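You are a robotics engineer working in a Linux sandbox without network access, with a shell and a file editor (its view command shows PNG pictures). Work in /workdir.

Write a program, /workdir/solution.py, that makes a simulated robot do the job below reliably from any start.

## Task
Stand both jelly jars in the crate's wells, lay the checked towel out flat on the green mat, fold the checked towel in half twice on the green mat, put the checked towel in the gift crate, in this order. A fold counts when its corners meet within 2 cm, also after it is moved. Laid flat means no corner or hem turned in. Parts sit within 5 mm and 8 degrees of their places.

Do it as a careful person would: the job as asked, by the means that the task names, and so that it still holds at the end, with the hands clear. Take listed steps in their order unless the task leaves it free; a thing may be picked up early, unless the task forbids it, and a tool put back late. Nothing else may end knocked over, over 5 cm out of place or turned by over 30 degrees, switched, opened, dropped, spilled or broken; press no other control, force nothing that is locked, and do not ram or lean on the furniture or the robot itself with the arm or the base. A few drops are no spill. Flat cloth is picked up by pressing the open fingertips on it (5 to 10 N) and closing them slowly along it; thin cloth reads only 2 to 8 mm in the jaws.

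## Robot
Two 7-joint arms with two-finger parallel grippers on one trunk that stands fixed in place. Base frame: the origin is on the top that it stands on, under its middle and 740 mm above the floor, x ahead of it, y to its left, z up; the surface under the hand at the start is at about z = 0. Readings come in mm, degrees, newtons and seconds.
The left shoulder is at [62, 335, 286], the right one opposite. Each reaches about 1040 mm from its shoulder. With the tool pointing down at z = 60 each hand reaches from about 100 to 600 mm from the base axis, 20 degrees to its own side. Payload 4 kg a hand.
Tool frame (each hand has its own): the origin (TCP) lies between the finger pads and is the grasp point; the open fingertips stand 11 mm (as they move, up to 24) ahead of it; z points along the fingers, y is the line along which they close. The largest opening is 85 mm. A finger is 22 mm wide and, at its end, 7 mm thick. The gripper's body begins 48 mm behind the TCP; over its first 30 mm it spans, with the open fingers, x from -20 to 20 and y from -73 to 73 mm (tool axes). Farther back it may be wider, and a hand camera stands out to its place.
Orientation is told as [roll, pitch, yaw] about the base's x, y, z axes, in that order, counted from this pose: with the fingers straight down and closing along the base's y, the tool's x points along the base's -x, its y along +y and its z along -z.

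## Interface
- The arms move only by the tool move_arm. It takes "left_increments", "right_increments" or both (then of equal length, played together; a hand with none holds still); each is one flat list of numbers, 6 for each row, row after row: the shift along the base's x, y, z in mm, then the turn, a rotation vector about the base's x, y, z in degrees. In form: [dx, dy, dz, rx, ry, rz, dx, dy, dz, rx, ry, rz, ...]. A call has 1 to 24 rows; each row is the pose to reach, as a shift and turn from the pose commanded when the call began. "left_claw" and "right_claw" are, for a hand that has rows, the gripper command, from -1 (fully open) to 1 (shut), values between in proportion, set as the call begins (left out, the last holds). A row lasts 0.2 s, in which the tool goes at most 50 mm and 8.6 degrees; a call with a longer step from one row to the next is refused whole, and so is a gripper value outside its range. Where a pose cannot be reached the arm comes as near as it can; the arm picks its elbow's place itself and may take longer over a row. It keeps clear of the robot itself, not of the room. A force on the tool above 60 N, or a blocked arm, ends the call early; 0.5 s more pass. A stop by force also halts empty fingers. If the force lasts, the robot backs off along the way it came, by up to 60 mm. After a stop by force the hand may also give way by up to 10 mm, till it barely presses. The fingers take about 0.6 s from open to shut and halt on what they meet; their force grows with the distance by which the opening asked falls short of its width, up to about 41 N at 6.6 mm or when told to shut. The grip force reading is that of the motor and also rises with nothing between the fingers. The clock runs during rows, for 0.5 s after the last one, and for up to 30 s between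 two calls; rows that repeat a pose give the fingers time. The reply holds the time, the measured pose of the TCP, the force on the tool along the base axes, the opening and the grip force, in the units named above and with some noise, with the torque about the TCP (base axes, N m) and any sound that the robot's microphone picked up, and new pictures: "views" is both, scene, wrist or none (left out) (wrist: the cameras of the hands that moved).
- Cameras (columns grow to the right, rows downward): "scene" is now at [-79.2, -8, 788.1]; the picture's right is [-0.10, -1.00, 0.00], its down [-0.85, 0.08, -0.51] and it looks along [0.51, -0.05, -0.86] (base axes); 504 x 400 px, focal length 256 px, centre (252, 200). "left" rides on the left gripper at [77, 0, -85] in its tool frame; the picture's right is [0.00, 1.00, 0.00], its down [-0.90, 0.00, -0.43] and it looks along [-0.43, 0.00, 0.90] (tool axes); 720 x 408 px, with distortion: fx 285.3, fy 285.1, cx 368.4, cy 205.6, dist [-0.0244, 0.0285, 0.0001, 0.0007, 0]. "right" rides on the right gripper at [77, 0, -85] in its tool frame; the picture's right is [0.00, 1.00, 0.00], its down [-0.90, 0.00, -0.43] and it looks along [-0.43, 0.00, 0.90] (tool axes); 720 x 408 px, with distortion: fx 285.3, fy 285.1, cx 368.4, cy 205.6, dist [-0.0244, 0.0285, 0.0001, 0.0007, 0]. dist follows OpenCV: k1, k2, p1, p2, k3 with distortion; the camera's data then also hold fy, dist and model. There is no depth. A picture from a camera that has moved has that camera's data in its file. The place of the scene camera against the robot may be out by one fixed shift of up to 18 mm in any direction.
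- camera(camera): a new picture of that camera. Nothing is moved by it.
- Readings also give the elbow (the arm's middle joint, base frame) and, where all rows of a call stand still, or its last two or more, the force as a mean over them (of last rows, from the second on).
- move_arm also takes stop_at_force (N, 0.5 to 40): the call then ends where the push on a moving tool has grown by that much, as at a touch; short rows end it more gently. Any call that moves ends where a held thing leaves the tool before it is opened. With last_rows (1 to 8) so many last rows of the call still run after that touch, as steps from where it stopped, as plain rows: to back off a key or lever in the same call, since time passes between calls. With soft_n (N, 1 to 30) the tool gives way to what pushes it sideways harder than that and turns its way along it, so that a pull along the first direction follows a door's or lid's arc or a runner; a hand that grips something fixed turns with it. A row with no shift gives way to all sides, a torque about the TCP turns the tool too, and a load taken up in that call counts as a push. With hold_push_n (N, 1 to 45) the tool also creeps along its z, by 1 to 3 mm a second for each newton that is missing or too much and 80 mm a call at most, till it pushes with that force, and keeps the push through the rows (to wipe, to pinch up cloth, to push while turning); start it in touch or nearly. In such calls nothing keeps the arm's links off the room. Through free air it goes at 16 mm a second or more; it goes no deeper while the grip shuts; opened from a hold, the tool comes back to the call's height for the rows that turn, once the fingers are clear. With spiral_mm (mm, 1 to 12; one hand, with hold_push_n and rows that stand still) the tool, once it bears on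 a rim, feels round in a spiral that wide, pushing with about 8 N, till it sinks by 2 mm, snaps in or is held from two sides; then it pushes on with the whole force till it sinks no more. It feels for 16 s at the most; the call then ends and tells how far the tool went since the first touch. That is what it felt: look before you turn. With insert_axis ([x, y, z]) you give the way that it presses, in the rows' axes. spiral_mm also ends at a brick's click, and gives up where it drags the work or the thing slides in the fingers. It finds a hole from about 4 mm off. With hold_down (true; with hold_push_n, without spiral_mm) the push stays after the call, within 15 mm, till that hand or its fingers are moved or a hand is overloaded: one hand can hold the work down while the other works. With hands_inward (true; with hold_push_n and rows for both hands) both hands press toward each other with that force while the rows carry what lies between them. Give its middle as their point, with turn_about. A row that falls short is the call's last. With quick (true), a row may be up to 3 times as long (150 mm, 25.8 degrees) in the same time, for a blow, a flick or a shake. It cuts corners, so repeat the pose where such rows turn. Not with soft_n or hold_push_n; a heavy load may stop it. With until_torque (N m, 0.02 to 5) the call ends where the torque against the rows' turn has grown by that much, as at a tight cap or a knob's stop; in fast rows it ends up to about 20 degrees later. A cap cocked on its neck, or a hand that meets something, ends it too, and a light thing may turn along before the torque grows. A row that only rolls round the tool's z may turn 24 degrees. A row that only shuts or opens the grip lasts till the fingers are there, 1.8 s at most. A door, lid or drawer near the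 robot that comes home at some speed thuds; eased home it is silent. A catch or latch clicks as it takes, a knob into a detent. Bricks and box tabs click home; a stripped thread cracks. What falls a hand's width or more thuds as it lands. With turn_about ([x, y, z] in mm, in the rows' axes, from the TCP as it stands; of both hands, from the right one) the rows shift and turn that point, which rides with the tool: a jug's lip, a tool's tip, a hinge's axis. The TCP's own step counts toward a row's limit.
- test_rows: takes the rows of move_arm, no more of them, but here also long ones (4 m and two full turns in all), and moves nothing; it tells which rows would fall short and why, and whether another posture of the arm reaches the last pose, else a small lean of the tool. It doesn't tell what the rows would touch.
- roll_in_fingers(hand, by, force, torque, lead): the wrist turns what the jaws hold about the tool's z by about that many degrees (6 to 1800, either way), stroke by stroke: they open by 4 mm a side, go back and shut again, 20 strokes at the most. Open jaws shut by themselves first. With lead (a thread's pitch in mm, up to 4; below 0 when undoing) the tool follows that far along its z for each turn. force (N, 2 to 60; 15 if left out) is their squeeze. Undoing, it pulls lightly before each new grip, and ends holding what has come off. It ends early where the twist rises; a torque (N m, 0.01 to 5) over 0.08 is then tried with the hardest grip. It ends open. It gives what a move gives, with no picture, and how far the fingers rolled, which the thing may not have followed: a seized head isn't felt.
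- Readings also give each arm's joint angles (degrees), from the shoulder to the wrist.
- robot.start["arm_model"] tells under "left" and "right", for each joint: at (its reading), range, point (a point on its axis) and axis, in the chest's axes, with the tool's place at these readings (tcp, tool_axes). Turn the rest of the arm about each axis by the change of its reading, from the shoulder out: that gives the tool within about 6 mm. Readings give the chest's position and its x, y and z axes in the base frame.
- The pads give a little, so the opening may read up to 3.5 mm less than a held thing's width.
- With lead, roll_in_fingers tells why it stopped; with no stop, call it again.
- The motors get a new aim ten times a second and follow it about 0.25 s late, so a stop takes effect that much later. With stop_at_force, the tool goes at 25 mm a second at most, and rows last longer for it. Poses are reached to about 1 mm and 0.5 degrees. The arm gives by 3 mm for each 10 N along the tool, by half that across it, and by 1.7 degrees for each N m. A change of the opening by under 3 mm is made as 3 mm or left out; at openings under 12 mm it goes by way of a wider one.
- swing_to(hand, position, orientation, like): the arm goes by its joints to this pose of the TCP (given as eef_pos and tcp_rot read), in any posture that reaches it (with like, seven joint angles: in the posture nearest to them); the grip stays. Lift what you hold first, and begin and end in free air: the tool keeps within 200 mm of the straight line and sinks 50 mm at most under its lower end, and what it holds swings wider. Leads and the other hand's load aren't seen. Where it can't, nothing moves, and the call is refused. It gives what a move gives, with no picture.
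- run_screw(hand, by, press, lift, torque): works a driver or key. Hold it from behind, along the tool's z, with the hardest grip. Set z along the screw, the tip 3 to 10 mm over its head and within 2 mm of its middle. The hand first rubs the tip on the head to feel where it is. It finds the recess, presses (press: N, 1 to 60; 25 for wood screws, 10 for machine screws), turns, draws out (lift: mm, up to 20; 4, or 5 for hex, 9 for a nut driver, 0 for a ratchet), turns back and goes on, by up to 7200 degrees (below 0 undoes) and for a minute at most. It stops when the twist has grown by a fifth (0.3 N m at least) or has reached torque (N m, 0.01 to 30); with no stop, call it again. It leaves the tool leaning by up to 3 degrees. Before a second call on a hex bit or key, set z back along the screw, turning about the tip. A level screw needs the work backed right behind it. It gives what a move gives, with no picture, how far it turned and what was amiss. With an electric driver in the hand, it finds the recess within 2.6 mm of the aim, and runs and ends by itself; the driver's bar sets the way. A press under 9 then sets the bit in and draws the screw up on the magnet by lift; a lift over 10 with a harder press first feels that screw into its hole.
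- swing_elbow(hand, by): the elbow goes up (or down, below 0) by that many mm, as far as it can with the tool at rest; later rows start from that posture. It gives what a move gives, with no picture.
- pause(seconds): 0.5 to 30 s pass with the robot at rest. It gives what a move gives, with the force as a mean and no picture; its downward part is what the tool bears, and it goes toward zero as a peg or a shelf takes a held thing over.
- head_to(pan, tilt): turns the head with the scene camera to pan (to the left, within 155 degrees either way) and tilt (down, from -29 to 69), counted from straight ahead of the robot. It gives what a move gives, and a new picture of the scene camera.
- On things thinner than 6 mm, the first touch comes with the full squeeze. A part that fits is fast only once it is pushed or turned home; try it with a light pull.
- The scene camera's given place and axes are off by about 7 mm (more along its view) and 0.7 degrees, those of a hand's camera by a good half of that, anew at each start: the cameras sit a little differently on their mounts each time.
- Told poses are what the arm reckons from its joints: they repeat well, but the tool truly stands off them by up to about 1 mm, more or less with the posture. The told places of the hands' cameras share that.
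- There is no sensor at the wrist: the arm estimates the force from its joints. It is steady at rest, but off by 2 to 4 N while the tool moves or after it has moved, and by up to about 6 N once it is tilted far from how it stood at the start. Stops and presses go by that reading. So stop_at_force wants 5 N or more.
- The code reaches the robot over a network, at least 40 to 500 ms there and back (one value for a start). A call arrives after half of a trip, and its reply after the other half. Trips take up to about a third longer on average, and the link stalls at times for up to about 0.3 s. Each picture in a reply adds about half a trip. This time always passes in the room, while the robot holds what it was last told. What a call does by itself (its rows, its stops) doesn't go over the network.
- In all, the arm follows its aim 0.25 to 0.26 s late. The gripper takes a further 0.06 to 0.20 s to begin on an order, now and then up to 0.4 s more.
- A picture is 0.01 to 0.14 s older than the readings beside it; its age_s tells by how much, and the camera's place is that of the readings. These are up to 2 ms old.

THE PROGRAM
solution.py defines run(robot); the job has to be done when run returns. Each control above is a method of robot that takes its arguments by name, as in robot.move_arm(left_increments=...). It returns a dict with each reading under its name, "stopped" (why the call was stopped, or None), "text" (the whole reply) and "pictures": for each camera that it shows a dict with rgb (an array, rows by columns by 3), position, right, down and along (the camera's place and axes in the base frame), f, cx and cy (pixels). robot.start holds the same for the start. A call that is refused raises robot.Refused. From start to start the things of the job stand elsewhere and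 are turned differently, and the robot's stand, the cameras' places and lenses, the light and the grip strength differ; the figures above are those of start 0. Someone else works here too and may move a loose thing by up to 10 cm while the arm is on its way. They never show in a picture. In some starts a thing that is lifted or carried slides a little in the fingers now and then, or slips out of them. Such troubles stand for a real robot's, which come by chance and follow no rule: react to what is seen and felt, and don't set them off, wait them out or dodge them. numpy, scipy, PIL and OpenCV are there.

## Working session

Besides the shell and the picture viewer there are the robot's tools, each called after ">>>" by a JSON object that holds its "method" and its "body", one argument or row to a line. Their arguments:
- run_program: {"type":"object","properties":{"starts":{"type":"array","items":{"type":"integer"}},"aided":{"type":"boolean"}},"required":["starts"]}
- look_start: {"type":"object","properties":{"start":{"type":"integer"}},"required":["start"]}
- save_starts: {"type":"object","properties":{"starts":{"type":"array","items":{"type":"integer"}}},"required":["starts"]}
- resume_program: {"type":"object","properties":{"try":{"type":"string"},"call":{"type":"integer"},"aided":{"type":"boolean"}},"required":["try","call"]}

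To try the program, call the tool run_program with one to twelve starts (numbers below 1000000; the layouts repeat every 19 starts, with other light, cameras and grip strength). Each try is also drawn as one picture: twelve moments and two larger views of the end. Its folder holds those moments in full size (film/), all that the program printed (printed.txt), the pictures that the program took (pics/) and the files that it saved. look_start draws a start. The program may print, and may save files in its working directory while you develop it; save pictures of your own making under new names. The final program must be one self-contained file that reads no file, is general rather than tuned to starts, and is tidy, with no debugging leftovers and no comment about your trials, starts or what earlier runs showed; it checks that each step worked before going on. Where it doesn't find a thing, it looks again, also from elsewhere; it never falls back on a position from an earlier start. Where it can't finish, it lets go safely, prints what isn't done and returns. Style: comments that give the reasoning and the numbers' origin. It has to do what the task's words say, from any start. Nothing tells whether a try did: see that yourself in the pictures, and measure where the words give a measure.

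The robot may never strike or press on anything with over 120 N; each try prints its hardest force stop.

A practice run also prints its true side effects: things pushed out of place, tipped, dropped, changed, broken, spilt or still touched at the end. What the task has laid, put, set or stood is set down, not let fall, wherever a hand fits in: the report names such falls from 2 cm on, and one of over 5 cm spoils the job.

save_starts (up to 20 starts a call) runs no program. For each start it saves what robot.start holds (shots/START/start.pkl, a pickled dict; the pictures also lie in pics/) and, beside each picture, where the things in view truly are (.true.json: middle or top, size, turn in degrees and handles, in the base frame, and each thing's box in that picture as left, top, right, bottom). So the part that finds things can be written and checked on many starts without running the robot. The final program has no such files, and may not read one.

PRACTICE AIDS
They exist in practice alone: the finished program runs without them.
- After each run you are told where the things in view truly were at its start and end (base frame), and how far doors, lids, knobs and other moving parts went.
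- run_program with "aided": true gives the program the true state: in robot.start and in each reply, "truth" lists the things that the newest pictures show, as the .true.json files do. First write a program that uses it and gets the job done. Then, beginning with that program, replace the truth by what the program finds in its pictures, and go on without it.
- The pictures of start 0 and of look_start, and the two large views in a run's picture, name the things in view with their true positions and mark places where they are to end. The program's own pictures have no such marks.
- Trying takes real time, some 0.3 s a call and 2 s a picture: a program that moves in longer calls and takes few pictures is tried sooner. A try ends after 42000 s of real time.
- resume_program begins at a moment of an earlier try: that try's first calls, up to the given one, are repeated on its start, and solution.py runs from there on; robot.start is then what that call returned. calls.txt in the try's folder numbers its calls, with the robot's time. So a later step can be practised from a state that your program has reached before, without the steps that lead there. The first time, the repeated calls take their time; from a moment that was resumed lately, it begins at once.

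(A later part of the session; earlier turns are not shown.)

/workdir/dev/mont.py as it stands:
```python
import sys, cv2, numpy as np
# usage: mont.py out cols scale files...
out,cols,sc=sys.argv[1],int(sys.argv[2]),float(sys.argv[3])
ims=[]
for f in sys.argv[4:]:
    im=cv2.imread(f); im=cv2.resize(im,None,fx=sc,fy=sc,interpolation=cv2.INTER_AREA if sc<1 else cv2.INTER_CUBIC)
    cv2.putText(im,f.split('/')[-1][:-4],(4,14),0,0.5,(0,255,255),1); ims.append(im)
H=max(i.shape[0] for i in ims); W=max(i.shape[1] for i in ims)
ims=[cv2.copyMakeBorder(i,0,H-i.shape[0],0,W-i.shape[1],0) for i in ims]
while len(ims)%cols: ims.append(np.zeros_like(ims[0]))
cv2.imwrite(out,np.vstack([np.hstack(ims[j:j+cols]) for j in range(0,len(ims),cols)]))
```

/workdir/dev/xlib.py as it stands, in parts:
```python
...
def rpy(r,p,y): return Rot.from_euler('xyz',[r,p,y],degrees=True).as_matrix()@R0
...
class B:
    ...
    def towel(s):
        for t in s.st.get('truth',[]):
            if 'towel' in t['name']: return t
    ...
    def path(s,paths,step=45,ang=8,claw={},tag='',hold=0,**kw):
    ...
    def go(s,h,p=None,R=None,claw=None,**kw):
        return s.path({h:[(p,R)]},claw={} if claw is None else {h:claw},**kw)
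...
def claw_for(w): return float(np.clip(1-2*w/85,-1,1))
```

View /workdir/view/a.png

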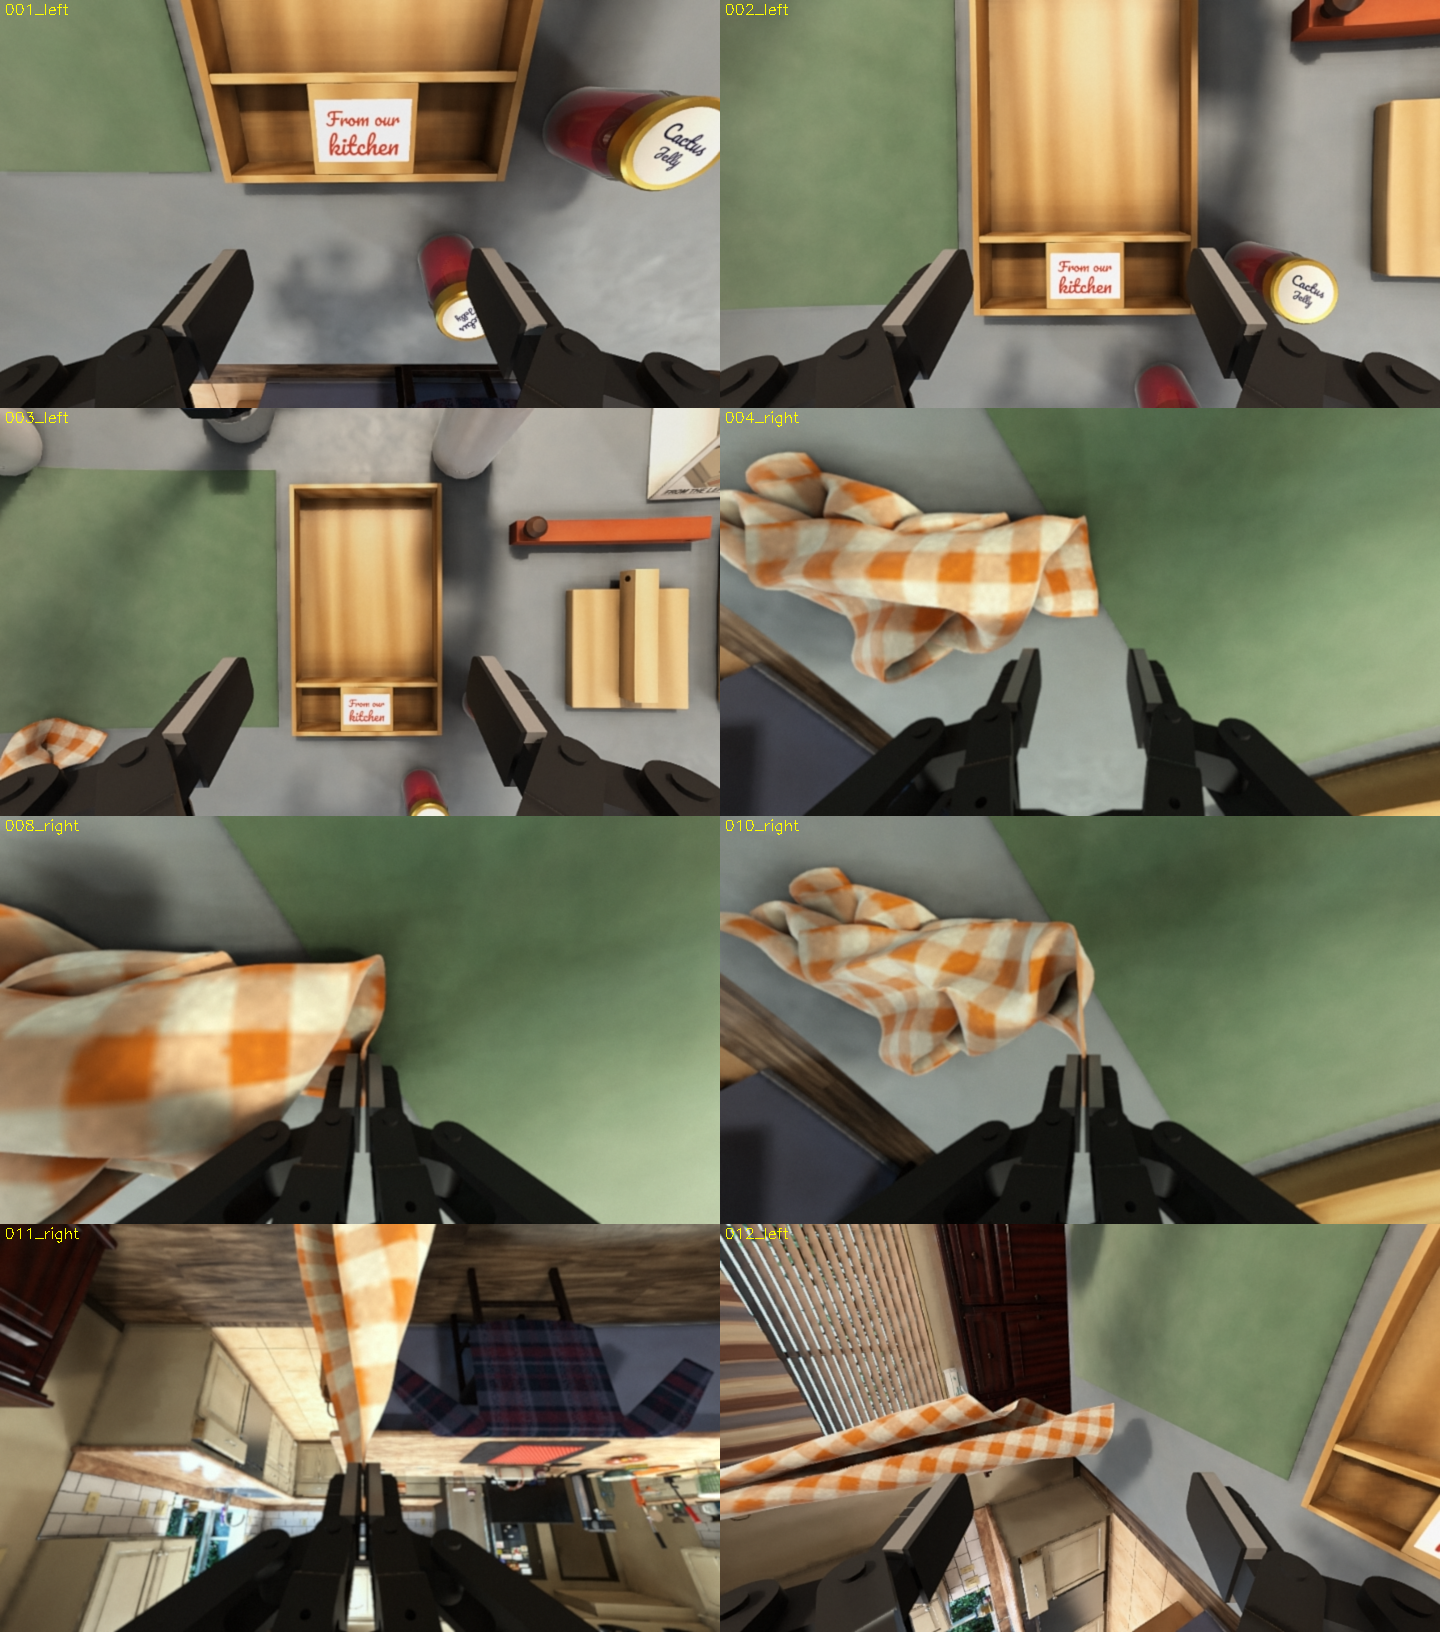

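```bash
cd /workdir; which gcc g++ cc clang; cat > dev/kin.py <<'E'
import pickle, numpy as np
from scipy.spatial.transform import Rotation as Rot
s=pickle.load(open('/workdir/shots/0/start.pkl','rb')); AM=s['arm_model']; CH=np.array([0,0,285.7])
def fk(h,q):
    m=AM[h]; R=np.eye(3); t=np.zeros(3); pts=[]; axs=[]
    for p,a,q0,qi in zip(m['point'],m['axis'],m['at'],q):
        p=np.array(p)+CH; a=np.array(a)/np.linalg.norm(a)
        pts.append(R@p+t); axs.append(R@a)
        Q=Rot.from_rotvec(a*np.radians(qi-q0)).as_matrix()
        t=R@(p-Q@p)+t; R=R@Q
    return R@(np.array(m['tcp'])+CH)+t, R@np.array(m['tool_axes']).T, np.array(pts), np.array(axs)
def ik(h,p,R,q,it=60):
    q=np.array(q,float); lo,hi=np.array(AM[h]['range']).T
    for _ in range(it):
        P,Q,pts,axs=fk(h,q)
        e=np.r_[p-P,200*Rot.from_matrix(R@Q.T).as_rotvec()]
        if np.linalg.norm(e)<0.3: break
        J=np.vstack([np.cross(axs,P-pts).T,200*axs.T])
        free=np.ones(7,bool)
        for k in range(3):
            Jf=J*free
            dq=Jf.T@np.linalg.solve(Jf@Jf.T+25*np.eye(6),e)
            bad=((q>=hi-1e-6)&(dq>0))|((q<=lo+1e-6)&(dq<0))
            if not bad.any(): break
            free&=~bad
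        dq=np.degrees(dq); dq*=min(1,10/max(1e-9,np.abs(dq).max()))
        q=np.clip(q+dq,lo,hi)
    return q,np.linalg.norm(e)
if __name__=='__main__':
    for h,q in(('left',[6.2,18.3,-18.6,87.0,-4.6,98.6,155.1]),('right',[-78.4,17.8,-136.7,78.0,48.3,85.2,132.4]),('right',[-25.3,64.5,-67.2,106.7,69.5,62.6,168.7])):
        P,Q,pts,_=fk(h,q); print(P.round(1),pts.round(0).tolist(), np.linalg.norm(np.diff(pts,axis=0),axis=1).round(0))
E
python3 dev/kin.py
cat >> dev/xlib.py <<'E'
TIP=24.
def tool(yaw,lean=0,toward=0):
    a=np.radians(toward); ax=np.array([-np.sin(a),np.cos(a),0])
    return Rot.from_rotvec(ax*np.radians(lean)).as_matrix()@rpy(0,0,yaw)
def tp(tip,R): return (np.array(tip,float)-TIP*R[:,2],R)
def eye(pos,yaw):
    R=rpy(0,25.5,yaw); return (np.array(pos,float)-R@np.array([77,0,-85]),R)
def short(t): return t and {k:t[k] for k in t if k not in('name','corners')}
E
cat > dev/e2.py <<'E'
def yaw_for(h,d):
    y=np.degrees(np.arctan2(d[1],d[0]))-90
    mid=-70 if h=='right' else 70
    return (y-mid+90)%180-90+mid
def pinch(b,h,p,d,w=45,z=0):
    R=tool(yaw_for(h,d))
    b.path({h:[tp([p[0],p[1],90],R)]},claw={h:claw_for(w)},views='wrist',tag='over')
    b.path({h:[tp([p[0],p[1],z+8],R)]},tag='down')
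    b.go(h,hold=1,hold_push_n=7,tag='press')
    b.go(h,claw=1,hold=3,hold_push_n=7,views='wrist',tag='shut'); print(short(b.towel()))
    return R
def run(robot):
    b=B(robot); T=robot.start['truth']
    M=np.array([t for t in T if t['name']=='green mat'][0]['top'])*[1,1,0]
    t=b.towel(); c=np.array(t['own_corners'][0]); m=np.array(t['centre']); u=(m-c)[:2]; u/=np.linalg.norm(u)
    p=c[:2]+u*22
    R=pinch(b,'right',p,[-u[1],u[0]],z=5)
    b.path({'right':[tp([p[0]-30,p[1]+30,250],R),tp(M+[130,200,590],tool(-70,60,-120))],'left':[(None,None),(M+[50,560,330],None)]},views='scene',tag='lift'); print(short(b.towel()))
    b.path({'right':[tp(M+[130,-160,230],tool(-80,40,-90)),tp(M+[130,-300,130],tool(-90,30,-90))],'left':[(None,None),eye(M+[100,200,400],0)]},views='both',tag='lay'); print(short(b.towel()))
    t=b.towel(); c=np.array(t['own_corners'][2]); m=np.array(t['centre']); u=(m-c)[:2]; u/=np.linalg.norm(u)
    p=c[:2]+u*22
    R=pinch(b,'left',p,[-u[1],u[0]],z=2)
    b.path({'left':[tp([p[0],p[1],120],R),tp(M+[20,210,310],tool(90,30,90))],'right':[(None,None),tp(M+[20,-270,310],tool(-90,45,-90))]},views='both',hold=4,tag='diag'); print(short(b.towel()))
    b.path({'left':[tp(M+[200,210,80],tool(90,20,90)),tp(M+[290,210,15],tool(90,20,90))],'right':[tp(M+[200,-270,80],tool(-90,20,-90)),tp(M+[290,-270,15],tool(-90,20,-90))]},step=35,views='scene',tag='laydiag'); print(short(b.towel()))
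    b.path({'left':[(None,None)],'right':[(None,None)]},claw={'left':0,'right':0},tag='open')
    b.path({'left':[tp(M+[290,240,100],tool(90,20,90)),eye(M+[150,170,420],90)],'right':[tp(M+[290,-300,100],tool(-90,20,-90)),eye(M+[150,-170,420],-90)]},claw={'left':-1,'right':-1},views='both',tag='look'); print(short(b.towel()))
E
cat dev/xlib.py dev/e2.py > solution.py
```

```text
[330.8 185.5 328.7] [[60.0, 330.0, 157.0], [61.0, 335.0, 286.0], [127.0, 334.0, 485.0], [190.0, 322.0, 686.0], [370.0, 229.0, 635.0], [463.0, 185.0, 609.0], [391.0, 185.0, 457.0]] [128. 210. 211. 208. 106. 168.]
[ 449.7 -219.9  600.4] [[60.0, -330.0, 157.0], [55.0, -331.0, 286.0], [61.0, -395.0, 486.0], [69.0, -455.0, 688.0], [175.0, -298.0, 776.0], [231.0, -220.0, 820.0], [349.0, -220.0, 701.0]] [128. 211. 210. 209. 106. 168.]
[ 486.4 -231.5   23.8] [[60.0, -330.0, 157.0], [58.0, -335.0, 286.0], [227.0, -422.0, 376.0], [397.0, -500.0, 472.0], [456.0, -321.0, 382.0], [486.0, -232.0, 333.0], [486.0, -232.0, 166.0]] [128. 211. 210. 209. 106. 168.]
which: no gcc in (/usr/local/sbin:/usr/local/bin:/usr/sbin:/usr/bin:/sbin:/bin)
which: no g++ in (/usr/local/sbin:/usr/local/bin:/usr/sbin:/usr/bin:/sbin:/bin)
which: no cc in (/usr/local/sbin:/usr/local/bin:/usr/sbin:/usr/bin:/sbin:/bin)
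which: no clang in (/usr/local/sbin:/usr/local/bin:/usr/sbin:/usr/bin:/sbin:/bin)
```

>>> {"method": "run_program", "body": {
  "starts": [0,7],
  "aided": true
}}

```text
start 0: the program ran to its end; ended at 41 s after 14 calls; force stops 0; side effects: none; picture: runs/003_start0/film.png
truly, at the start (base frame, mm): cactus jelly jar middle [569.0, 264.0, 41.0], turned -40.0 degrees; cactus jelly jar middle [441.0, 357.0, 41.0], turned 64.0 degrees; checked towel middle [578.0, -309.0, 25.0], its own corners [[684.0, -408.0, 25.0], [593.0, -399.0, 1.0], [488.0, -209.0, 1.0], [617.0, -369.0, 46.0]], 19% lying open; green mat top [285.0, -220.0, 2.0], turned 90.0 degrees; gift crate top [269.0, 185.0, 5.0], turned 90.0 degrees; gift crate middle [303.0, 185.0, 20.0], turned 90.0 degrees
truly, at the end (base frame, mm): cactus jelly jar middle [569.0, 264.0, 41.0], turned -40.0 degrees; cactus jelly jar middle [441.0, 357.0, 41.0], turned 64.0 degrees; checked towel middle [548.0, -205.0, 8.0], its own corners [[621.0, -443.0, 1.0], [415.0, -341.0, 9.0], [467.0, 24.0, 12.0], [572.0, -109.0, 1.0]], 65% lying open; green mat top [285.0, -220.0, 2.0], turned 90.0 degrees; gift crate top [269.0, 185.0, 5.0], turned 90.0 degrees; gift crate middle [303.0, 185.0, 20.0], turned 90.0 degrees
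: 615.0, 'own_corners': [[418.0, -48.0, 582.0], [396.0, -52.0, 483.0], [354.0, 19.0, 163.0], [427.0, -39.0, 260.0]], 'lies_open': 0.09}
6 lay t 17.9 None l:[418.7, -20.0, 291.0] [0.1, 25.2, 0.0] F[-0.7, 1.4, -1.3] w85.0 r:[415.5, -532.1, 150.0] [0.1, 29.9, -89.6] F[0.6, 2.1, 2.1] w2.3 wall 1191.6
{'centre': [388.0, -363.0, 47.0], 'top_z': 163.0, 'own_corners': [[415.0, -548.0, 132.0], [377.0, -511.0, 26.0], [377.0, -183.0, 3.0], [451.0, -268.0, 3.0]], 'lies_open': 0.31}
7 over t 21.4 None l:[378.0, -205.7, 114.3] [0.1, 0.4, 93.7] F[-0.9, 1.3, -0.2] w45.2 r:[415.5, -532.2, 150.0] [0.1, 29.9, -89.6] F[0.5, 2.2, 2.2] w2.3 wall 1234.9
8 down t 23.5 None l:[378.8, -204.7, 34.0] [0.0, 0.0, 93.1] F[-1.6, 1.6, -2.2] w45.2 r:[415.5, -532.1, 149.9] [0.1, 29.9, -89.6] F[0.6, 2.2, 2.0] w2.3 wall 1262.1
9 press t 24.6 None l:[378.0, -204.9, 26.7] [0.0, 0.0, 93.1] F[-2.4, 1.5, 1.2] w45.6 r:[415.5, -532.2, 150.0] [0.1, 29.9, -89.6] F[0.6, 2.1, 2.0] w2.3 wall 1276.5
10 shut t 27.0 None l:[379.9, -206.9, 29.1] [-0.5, 0.1, 93.2] F[-0.7, 0.1, 6.4] w6.6 r:[415.5, -532.1, 150.0] [0.1, 29.9, -89.6] F[0.6, 2.2, 2.0] w2.3 wall 1309.1
{'centre': [391.0, -362.0, 47.0], 'top_z': 163.0, 'own_corners': [[415.0, -548.0, 133.0], [379.0, -513.0, 26.0], [380.0, -183.0, 3.0], [450.0, -267.0, 3.0]], 'lies_open': 0.28}
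11 diag t 30.6 None l:[300.1, -7.4, 326.6] [0.1, 31.4, 89.2] F[-1.2, -27.6, -0.1] w2.3 r:[304.1, -492.5, 327.1] [-0.5, 45.5, -89.6] F[-0.1, 30.1, -0.3] w1.6 wall 1356.6
{'centre': [294.0, -212.0, 275.0], 'top_z': 339.0, 'own_corners': [[304.0, -494.0, 318.0], [285.0, -329.0, 139.0], [276.0, -8.0, 173.0], [312.0, -87.0, 236.0]], 'lies_open': 0.17}
12 laydiag t 34.1 None l:[572.8, -12.8, 41.2] [0.1, 21.1, 89.7] F[-1.6, -24.2, -0.4] w2.3 r:[576.5, -490.6, 36.8] [0.1, 21.4, -89.5] F[-0.6, 28.7, 0.7] w1.6 wall 1393.7
{'centre': [537.0, -214.0, 14.0], 'top_z': 40.0, 'own_corners': [[576.0, -496.0, 29.0], [415.0, -332.0, 20.0], [444.0, 17.0, 3.0], [534.0, -98.0, 1.0]], 'lies_open': 0.53}
13 open t 37.2 None l:[577.7, 10.0, 35.2] [0.0, 18.4, 90.7] F[-1.7, 1.9, -1.3] w42.5 r:[576.5, -476.1, 37.2] [-0.3, 22.6, -88.8] F[-1.5, -0.3, 2.3] w42.5 wall 1419.2
14 look t 40.4 None l:[435.7, -17.2, 310.1] [0.0, 25.6, 90.2] F[-1.0, 2.5, -1.2] w85.0 r:[435.0, -459.3, 310.8] [0.2, 25.6, -90.1] F[-0.6, -0.5, 0.0] w84.6 wall 1432.8
{'centre': [548.0, -205.0, 8.0], 'top_z': 40.0, 'own_corners': [[621.0, -443.0, 1.0], [415.0, -341.0, 9.0], [467.0, 24.0, 12.0], [572.0, -109.0, 1.0]], 'lies_open': 0.65}

start 7: the program ran to its end; ended at 37 s after 14 calls; force stops 0; side effects: none; picture: runs/003_start7/film.png
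truly, at the start (base frame, mm): cactus jelly jar middle [473.0, 343.0, 41.0], turned 130.0 degrees; cactus jelly jar middle [281.0, 343.0, 41.0], turned -121.0 degrees; checked towel middle [612.0, -312.0, 19.0], its own corners [[735.0, -411.0, 16.0], [636.0, -414.0, 5.0], [522.0, -248.0, 1.0], [665.0, -242.0, 24.0]], 22% lying open; green mat top [285.0, -270.0, 2.0], turned 90.0 degrees; gift crate top [269.0, 135.0, 5.0], turned 90.0 degrees; gift crate middle [303.0, 135.0, 20.0], turned 90.0 degrees
truly, at the end (base frame, mm): cactus jelly jar middle [473.0, 343.0, 41.0], turned 130.0 degrees; cactus jelly jar middle [281.0, 343.0, 41.0], turned -121.0 degrees; checked towel middle [553.0, -324.0, 9.0], its own corners [[600.0, -571.0, 11.0], [375.0, -401.0, 6.0], [585.0, -95.0, 1.0], [544.0, -199.0, 1.0]], 49% lying open; green mat top [285.0, -270.0, 2.0], turned 90.0 degrees; gift crate top [269.0, 135.0, 5.0], turned 90.0 degrees; gift crate middle [303.0, 135.0, 20.0], turned 90.0 degrees
0], 'top_z': 620.0, 'own_corners': [[418.0, -101.0, 585.0], [437.0, -17.0, 369.0], [322.0, -5.0, 157.0], [427.0, -73.0, 258.0]], 'lies_open': 0.12}
6 lay t 16.5 None l:[418.7, -69.5, 290.9] [0.3, 25.4, 0.0] F[0.7, 0.7, -0.2] w85.2 r:[414.6, -581.6, 150.7] [0.1, 29.8, -89.8] F[1.7, 1.4, 1.5] w1.9 wall 1160.5
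{'centre': [367.0, -394.0, 43.0], 'top_z': 169.0, 'own_corners': [[415.0, -600.0, 136.0], [455.0, -421.0, 3.0], [343.0, -193.0, 3.0], [425.0, -334.0, 3.0]], 'lies_open': 0.28}
7 over t 20.5 None l:[345.8, -214.6, 113.4] [-0.3, 0.1, 96.6] F[0.6, 0.5, 0.8] w45.1 r:[414.5, -581.6, 150.7] [0.1, 29.8, -89.8] F[1.8, 1.5, 1.4] w1.9 wall 1204.1
8 down t 21.5 None l:[345.7, -215.6, 34.9] [0.1, 0.2, 97.1] F[0.4, 0.6, 2.1] w45.1 r:[414.5, -581.6, 150.7] [0.1, 29.8, -89.8] F[1.9, 1.5, 1.4] w1.9 wall 1215.3
9 press t 22.5 None l:[345.6, -215.5, 30.4] [0.1, 0.2, 97.1] F[0.6, 0.0, 2.3] w45.1 r:[414.5, -581.6, 150.6] [0.1, 29.8, -89.8] F[1.9, 1.3, 1.4] w1.9 wall 1227.0
10 shut t 24.6 None l:[346.0, -216.1, 30.3] [0.1, 0.3, 97.1] F[-0.6, 1.2, 6.8] w3.1 r:[414.5, -581.6, 150.7] [0.1, 29.8, -89.8] F[1.9, 1.5, 1.6] w1.9 wall 1252.3
{'centre': [370.0, -395.0, 42.0], 'top_z': 169.0, 'own_corners': [[415.0, -600.0, 136.0], [455.0, -421.0, 3.0], [343.0, -193.0, 3.0], [425.0, -335.0, 3.0]], 'lies_open': 0.27}
11 diag t 27.9 None l:[302.6, -50.7, 329.4] [-0.5, 30.5, 89.6] F[-0.6, -10.4, 1.3] w3.1 r:[304.5, -552.1, 327.8] [0.0, 44.9, -89.6] F[2.6, 10.9, -0.5] w1.9 wall 1290.4
{'centre': [306.0, -286.0, 286.0], 'top_z': 346.0, 'own_corners': [[305.0, -566.0, 311.0], [293.0, -403.0, 114.0], [303.0, -46.0, 294.0], [327.0, -169.0, 234.0]], 'lies_open': 0.14}
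12 laydiag t 31.1 None l:[575.4, -53.3, 39.6] [0.3, 19.9, 89.9] F[-1.0, -6.4, 0.5] w3.1 r:[576.3, -547.7, 37.3] [-0.3, 20.9, -90.3] F[-1.0, 6.9, 1.1] w1.9 wall 1330.8
{'centre': [546.0, -283.0, 15.0], 'top_z': 47.0, 'own_corners': [[577.0, -567.0, 28.0], [379.0, -397.0, 6.0], [576.0, -42.0, 6.0], [517.0, -162.0, 1.0]], 'lies_open': 0.44}
13 open t 33.4 None l:[574.4, -56.4, 42.4] [-0.2, 20.4, 89.6] F[0.1, 0.4, 1.0] w43.2 r:[576.8, -544.6, 38.7] [-0.1, 21.3, -90.0] F[1.6, 2.4, 1.6] w42.0 wall 1353.7
14 look t 36.5 None l:[437.3, -58.7, 303.5] [0.7, 24.4, 90.8] F[-0.6, 1.3, 0.1] w85.2 r:[435.1, -481.7, 307.4] [0.1, 24.4, -90.5] F[0.5, 1.0, 1.1] w85.2 wall 1366.9
{'centre': [553.0, -324.0, 9.0], 'top_z': 45.0, 'own_corners': [[600.0, -571.0, 11.0], [375.0, -401.0, 6.0], [585.0, -95.0, 1.0], [544.0, -199.0, 1.0]], 'lies_open': 0.49}
```

```bash
cd /workdir; ls runs
```

```text
002_start0
003_start0
003_start7
```

```bash
cd /workdir; for s in 0 7; do head -8 runs/003_start$s/printed.txt | cut -c1-250; ls runs/003_start$s/pics/*.png | xargs -n1 basename | tr '\n' ' '; done; P=runs/003_start0/pics; python3 dev/mont.py view/a.png 3 0.75 $(ls $P/*.png | grep -v 000_); P=runs/003_start7/pics; python3 dev/mont.py view/b.png 3 0.75 $(ls $P/*.png | grep -v 000_)
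```

```text
1 over t 1.8 None l:[368.5, 75.1, 340.1] [0.0, 0.0, 0.0] F[0.0, 0.0, 0.0] w85.0 r:[667.6, -392.8, 112.8] [-0.1, 0.4, -42.9] F[-1.4, -0.8, 2.7] w45.2 wall 986.0
2 down t 3.0 None l:[368.5, 75.1, 340.0] [0.0, 0.0, 0.0] F[-0.1, 0.0, 0.1] w85.0 r:[668.9, -393.3, 38.3] [0.0, -0.5, -43.0] F[-0.8, 0.6, 1.8] w45.2 wall 992.0
3 press t 4.0 None l:[368.5, 75.0, 340.0] [0.0, 0.0, 0.0] F[0.1, 0.0, 0.0] w85.0 r:[667.8, -393.2, 34.0] [0.0, -0.4, -43.0] F[-0.3, 0.5, 2.7] w45.2 wall 1002.0
4 shut t 6.7 None l:[368.5, 75.1, 340.0] [0.0, 0.0, 0.0] F[0.0, 0.0, 0.0] w85.0 r:[669.0, -392.6, 32.6] [0.1, -0.5, -43.0] F[-1.1, 1.0, 6.5] w2.3 wall 1040.2
{'centre': [579.0, -309.0, 24.0], 'top_z': 73.0, 'own_corners': [[685.0, -409.0, 25.0], [594.0, -399.0, 1.0], [488.0, -209.0, 1.0], [612.0, -375.0, 40.0]], 'lies_open': 0.19}
5 lift t 12.2 None l:[334.8, 340.1, 329.6] [-0.1, 0.0, 0.0] F[-0.7, 1.0, -0.2] w85.0 r:[402.7, -38.4, 599.4] [53.1, 34.3, -52.8] F[-0.6, -1.1, 0.9] w2.3 wall 1112.2
{'centre': [390.0, 18.0, 416.0], 'top_z': 615.0, 'own_corners': [[418.0, -48.0, 582.0], [396.0, -52.0, 483.0], [354.0, 19.0, 163.0], [427.0, -39.0, 260.0]], 'lies_open': 0.09}
6 lay t 17.9 None l:[418.7, -20.0, 291.0] [0.1, 25.2, 0.0] F[-0.7, 1.4, -1.3] w85.0 r:[415.5, -532.1, 150.0] [0.1, 29.9, -89.6] F[0.6, 2.1, 2.1] w2.3 wall 1191.6
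000_left.png 000_right.png 000_scene.png 001_right.png 004_right.png 006_scene.png 007_left.png 007_right.png 007_scene.png 008_left.png 012_left.png 013_left.png 013_right.png 013_scene.png 014_scene.png 016_left.png 016_right.png 016_scene.png 1 over t 2.2 None l:[452.9, 83.1, 257.1] [0.0, 0.0, 0.0] F[-0.1, -0.1, 0.1] w85.2 r:[718.3, -397.1, 113.8] [0.1, 0.3, -39.0] F[-1.1, 1.1, 1.2] w45.1 wall 988.6
2 down t 3.3 None l:[453.0, 83.2, 257.0] [0.0, 0.0, 0.0] F[-0.1, 0.1, 0.1] w85.2 r:[717.0, -397.4, 36.4] [-0.2, -0.3, -38.9] F[-0.4, 0.5, 0.5] w45.1 wall 995.8
3 press t 4.3 None l:[453.0, 83.1, 257.0] [0.0, 0.0, 0.0] F[-0.3, -0.1, 0.1] w85.2 r:[717.3, -397.1, 30.7] [-0.1, -0.3, -38.9] F[-0.5, 0.4, 1.0] w45.1 wall 1006.1
4 shut t 6.7 None l:[453.0, 83.1, 257.0] [0.0, 0.0, 0.0] F[-0.1, -0.1, 0.1] w85.2 r:[717.7, -396.9, 27.2] [-0.1, -0.4, -38.5] F[0.1, 0.4, 6.7] w1.9 wall 1037.5
{'centre': [612.0, -312.0, 19.0], 'top_z': 60.0, 'own_corners': [[736.0, -411.0, 23.0], [636.0, -414.0, 5.0], [522.0, -248.0, 1.0], [665.0, -242.0, 24.0]], 'lies_open': 0.21}
5 lift t 10.9 None l:[334.3, 290.0, 329.5] [-0.1, 0.0, 0.1] F[0.9, -0.2, -0.1] w85.2 r:[404.4, -88.3, 599.7] [53.1, 34.1, -52.7] F[4.6, 0.4, 0.4] w1.9 wall 1089.8
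{'centre': [380.0, -37.0, 393.0], 'top_z': 620.0, 'own_corners': [[418.0, -101.0, 585.0], [437.0, -17.0, 369.0], [322.0, -5.0, 157.0], [427.0, -73.0, 258.0]], 'lies_open': 0.12}
6 lay t 16.5 None l:[418.7, -69.5, 290.9] [0.3, 25.4, 0.0] F[0.7, 0.7, -0.2] w85.2 r:[414.6, -581.6, 150.7] [0.1, 29.8, -89.8] F[1.7, 1.4, 1.5] w1.9 wall 1160.5
000_left.png 000_right.png 000_scene.png 001_right.png 004_right.png 006_scene.png 007_left.png 007_right.png 007_scene.png 008_left.png 012_left.png 013_left.png 013_right.png 013_scene.png 014_scene.png 016_left.png 016_right.png 016_scene.png 
```

View /workdir/view/a.png

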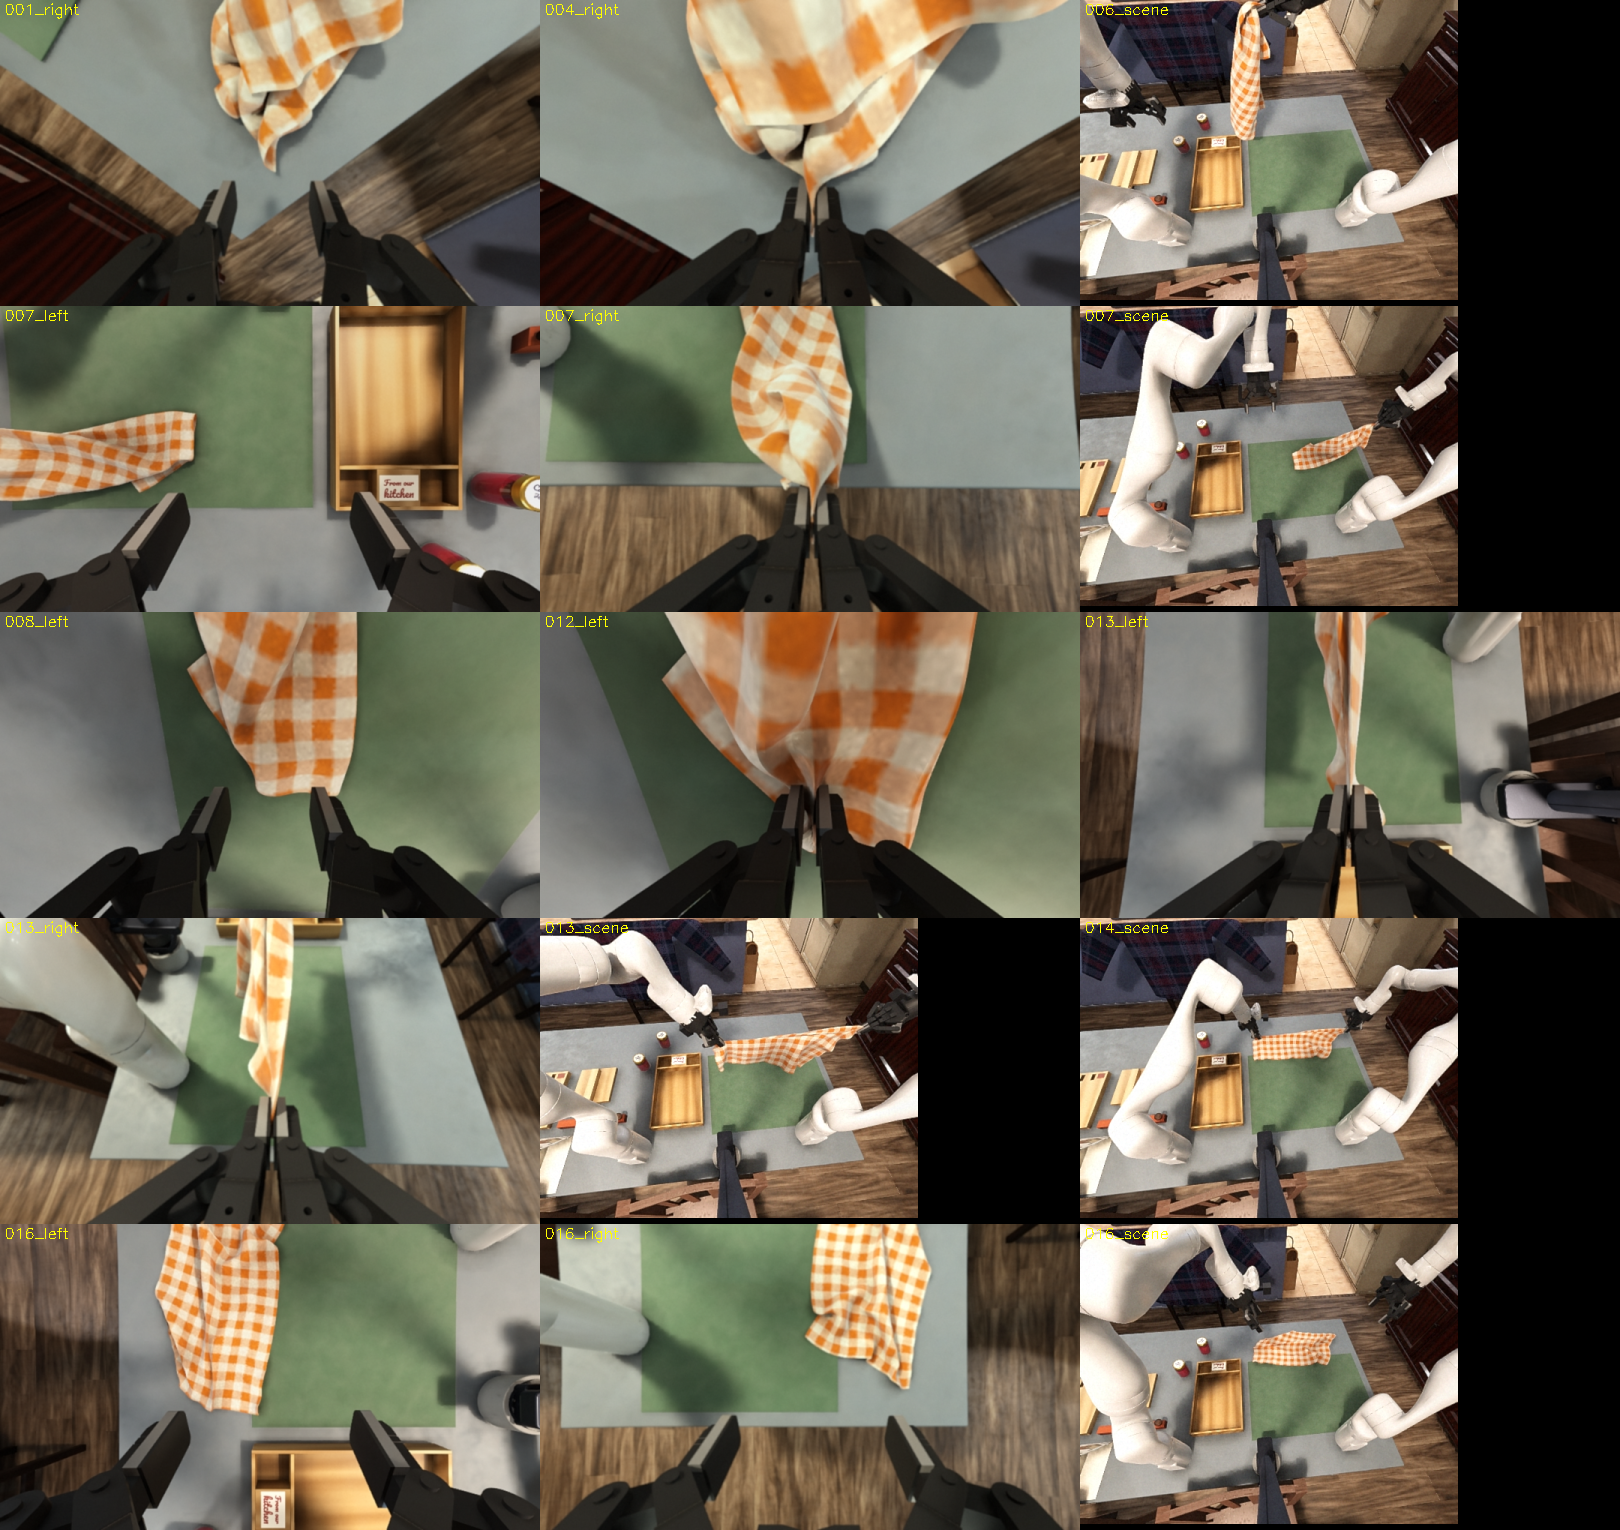

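View /workdir/view/b.png

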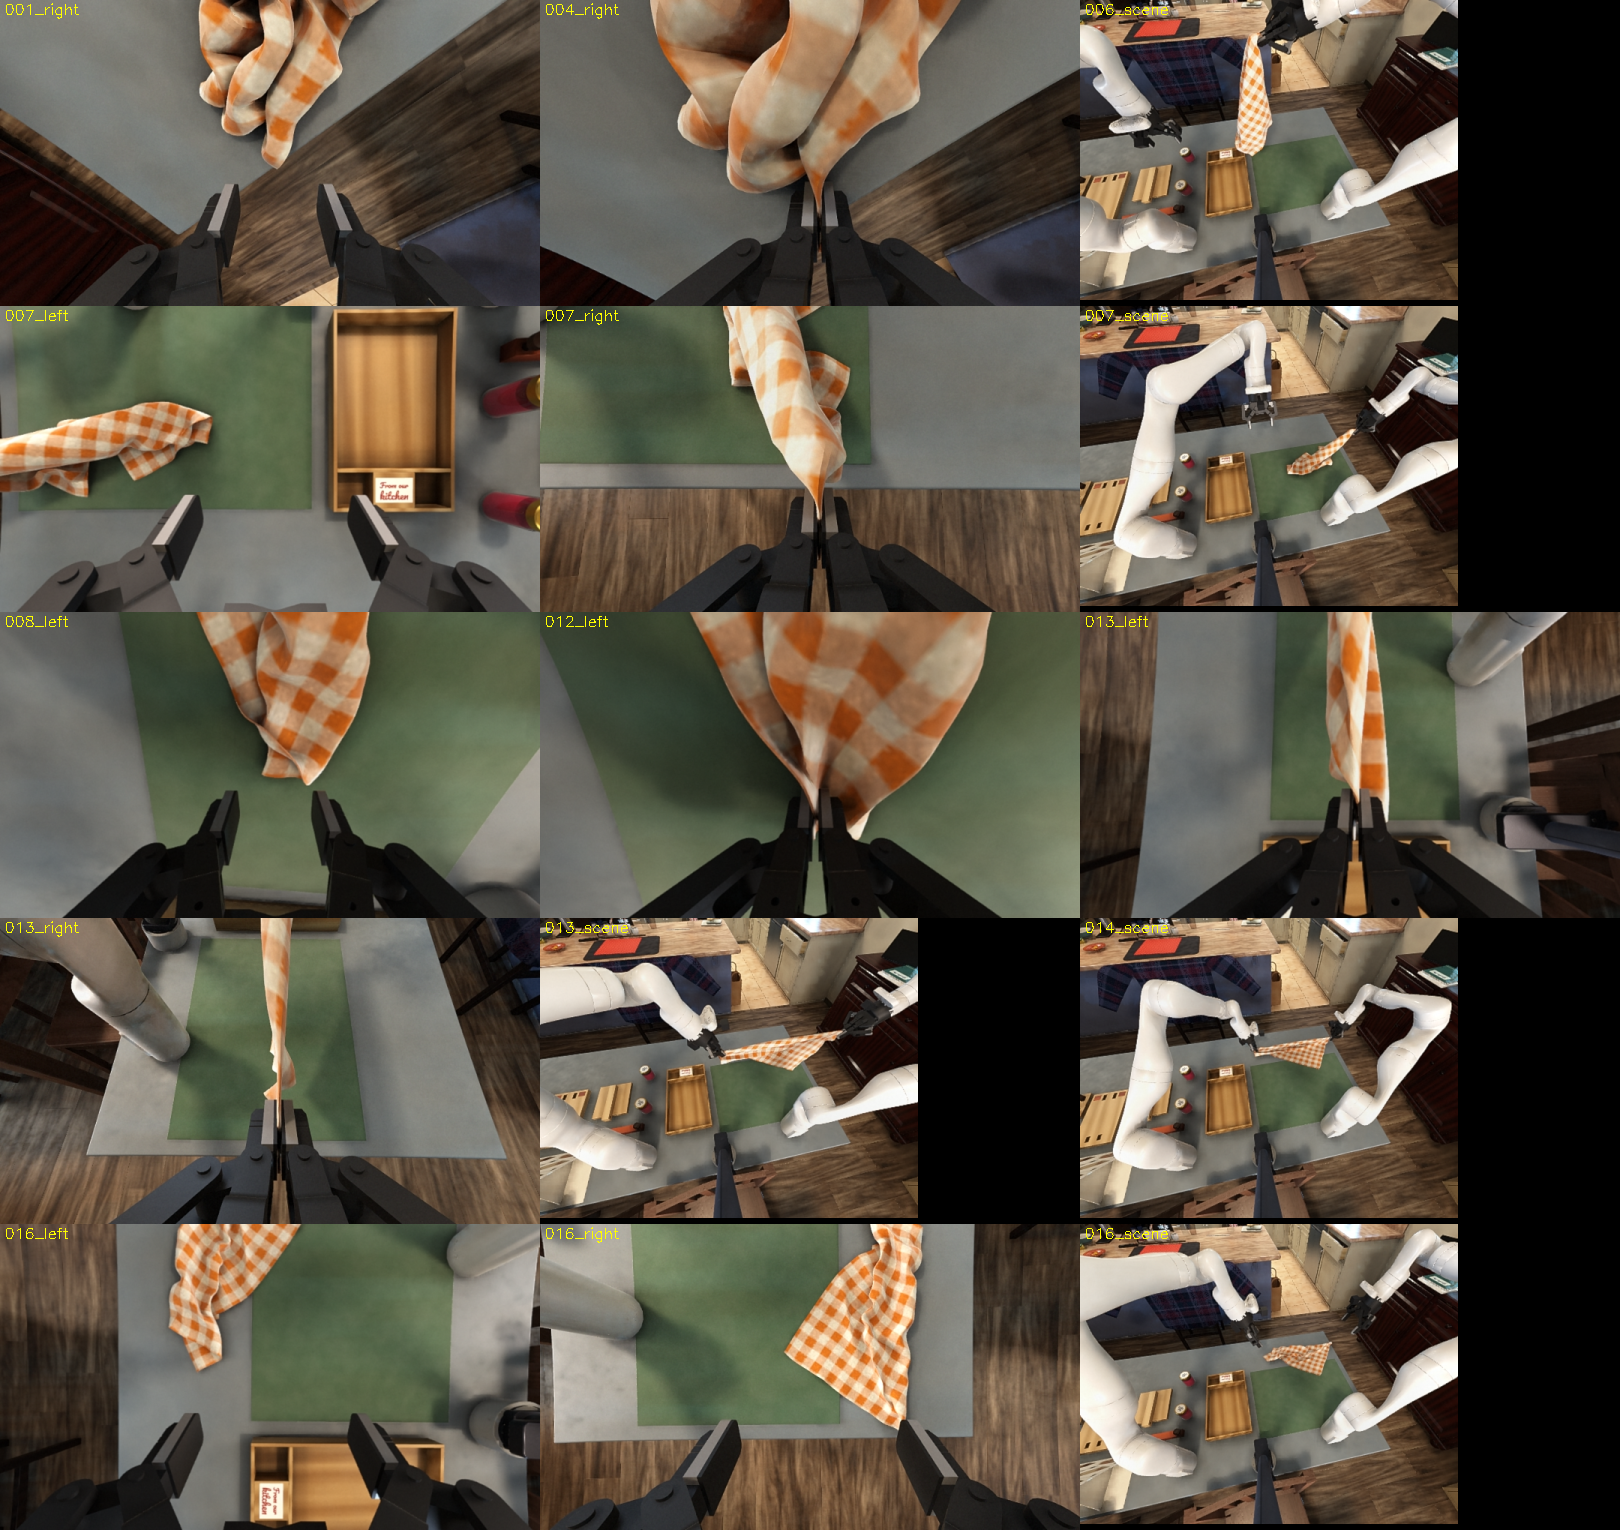

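```bash
cd /workdir; cat > dev/e3.py <<'E'
def run(robot):
    b=B(robot); T=robot.start['truth']
    def th(n): return [t for t in b.st['truth'] if t['name']==n]
    M=np.array(th('green mat')[0]['top'])*[1,1,0]
    C=np.array([t for t in th('gift crate') if 'centre' in t][0]['centre'])*[1,1,0]
    J=[np.array(t['centre']) for t in th('cactus jelly jar')]
    def eye2(pos,yaw,pitch):
        R=rpy(0,pitch,yaw); return (np.array(pos,float)-R@np.array([77,0,-85]),R)
    b.path({'left':[eye2([400,330,430],0,15)],'right':[eye2(M+[90,-60,470],0,25)]},views='both',hold=1,tag='v1')
    b.path({'left':[eye2(M+[60,280,380],90,15)],'right':[eye2(M+[60,-200,380],-90,15)]},views='wrist',hold=1,tag='v2')
    b.path({'left':[eye2(M+[170,380,330],180,5)],'right':[eye2(M+[170,-60,350],-180,5)]},views='wrist',hold=1,tag='v3')
    print(robot.test_rows(right_increments=[0,0,0,0,0,0, -300,-200,-200,0,0,0, -300,-200,-240,0,0,0])['text'])
    wells=[C+[136.5,-67,0],C+[136.5,67,0]]
    J.sort(key=lambda j:np.linalg.norm(j[:2]-wells[0][:2]))
    for j,w in zip(J,wells):
        d=j[:2]-[62,335]; r=np.linalg.norm(d); a=np.degrees(np.arctan2(d[1],d[0]))
        lean=np.degrees(np.arcsin(max(0,(290-r)/310)))
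        R=tool(180+a,lean,a)
        b.path({'left':[([j[0],j[1],170],R)]},claw={'left':-1},views='wrist',tag='over')
        j=min([np.array(t['centre']) for t in th('cactus jelly jar')],key=lambda q:np.linalg.norm(q-j)); print('jar',j,lean)
        b.path({'left':[([j[0],j[1],150],R),([j[0],j[1],64],R)]},step=30,tag='down')
        b.go('left',claw=1,views='wrist',tag='shut')
        b.path({'left':[([j[0],j[1],122],R),([w[0],w[1],122],R)]},views='wrist',tag='carry'); print(th('cactus jelly jar'))
        b.path({'left':[([w[0],w[1],108],R)]},tag='down')
        b.path({'left':[([w[0],w[1],62],R)]},stop_at_force=8,step=8,tag='insert')
        b.go('left',claw=claw_for(75),tag='open')
        b.path({'left':[([w[0],w[1],180],R)]},views='wrist',tag='up'); print(th('cactus jelly jar'))
    b.path({'left':[eye2(C+[160,0,300],180,15)]},claw={'left':-1},views='both',tag='check')
E
cat dev/xlib.py dev/e3.py > solution.py
```

```text
(no output)
```

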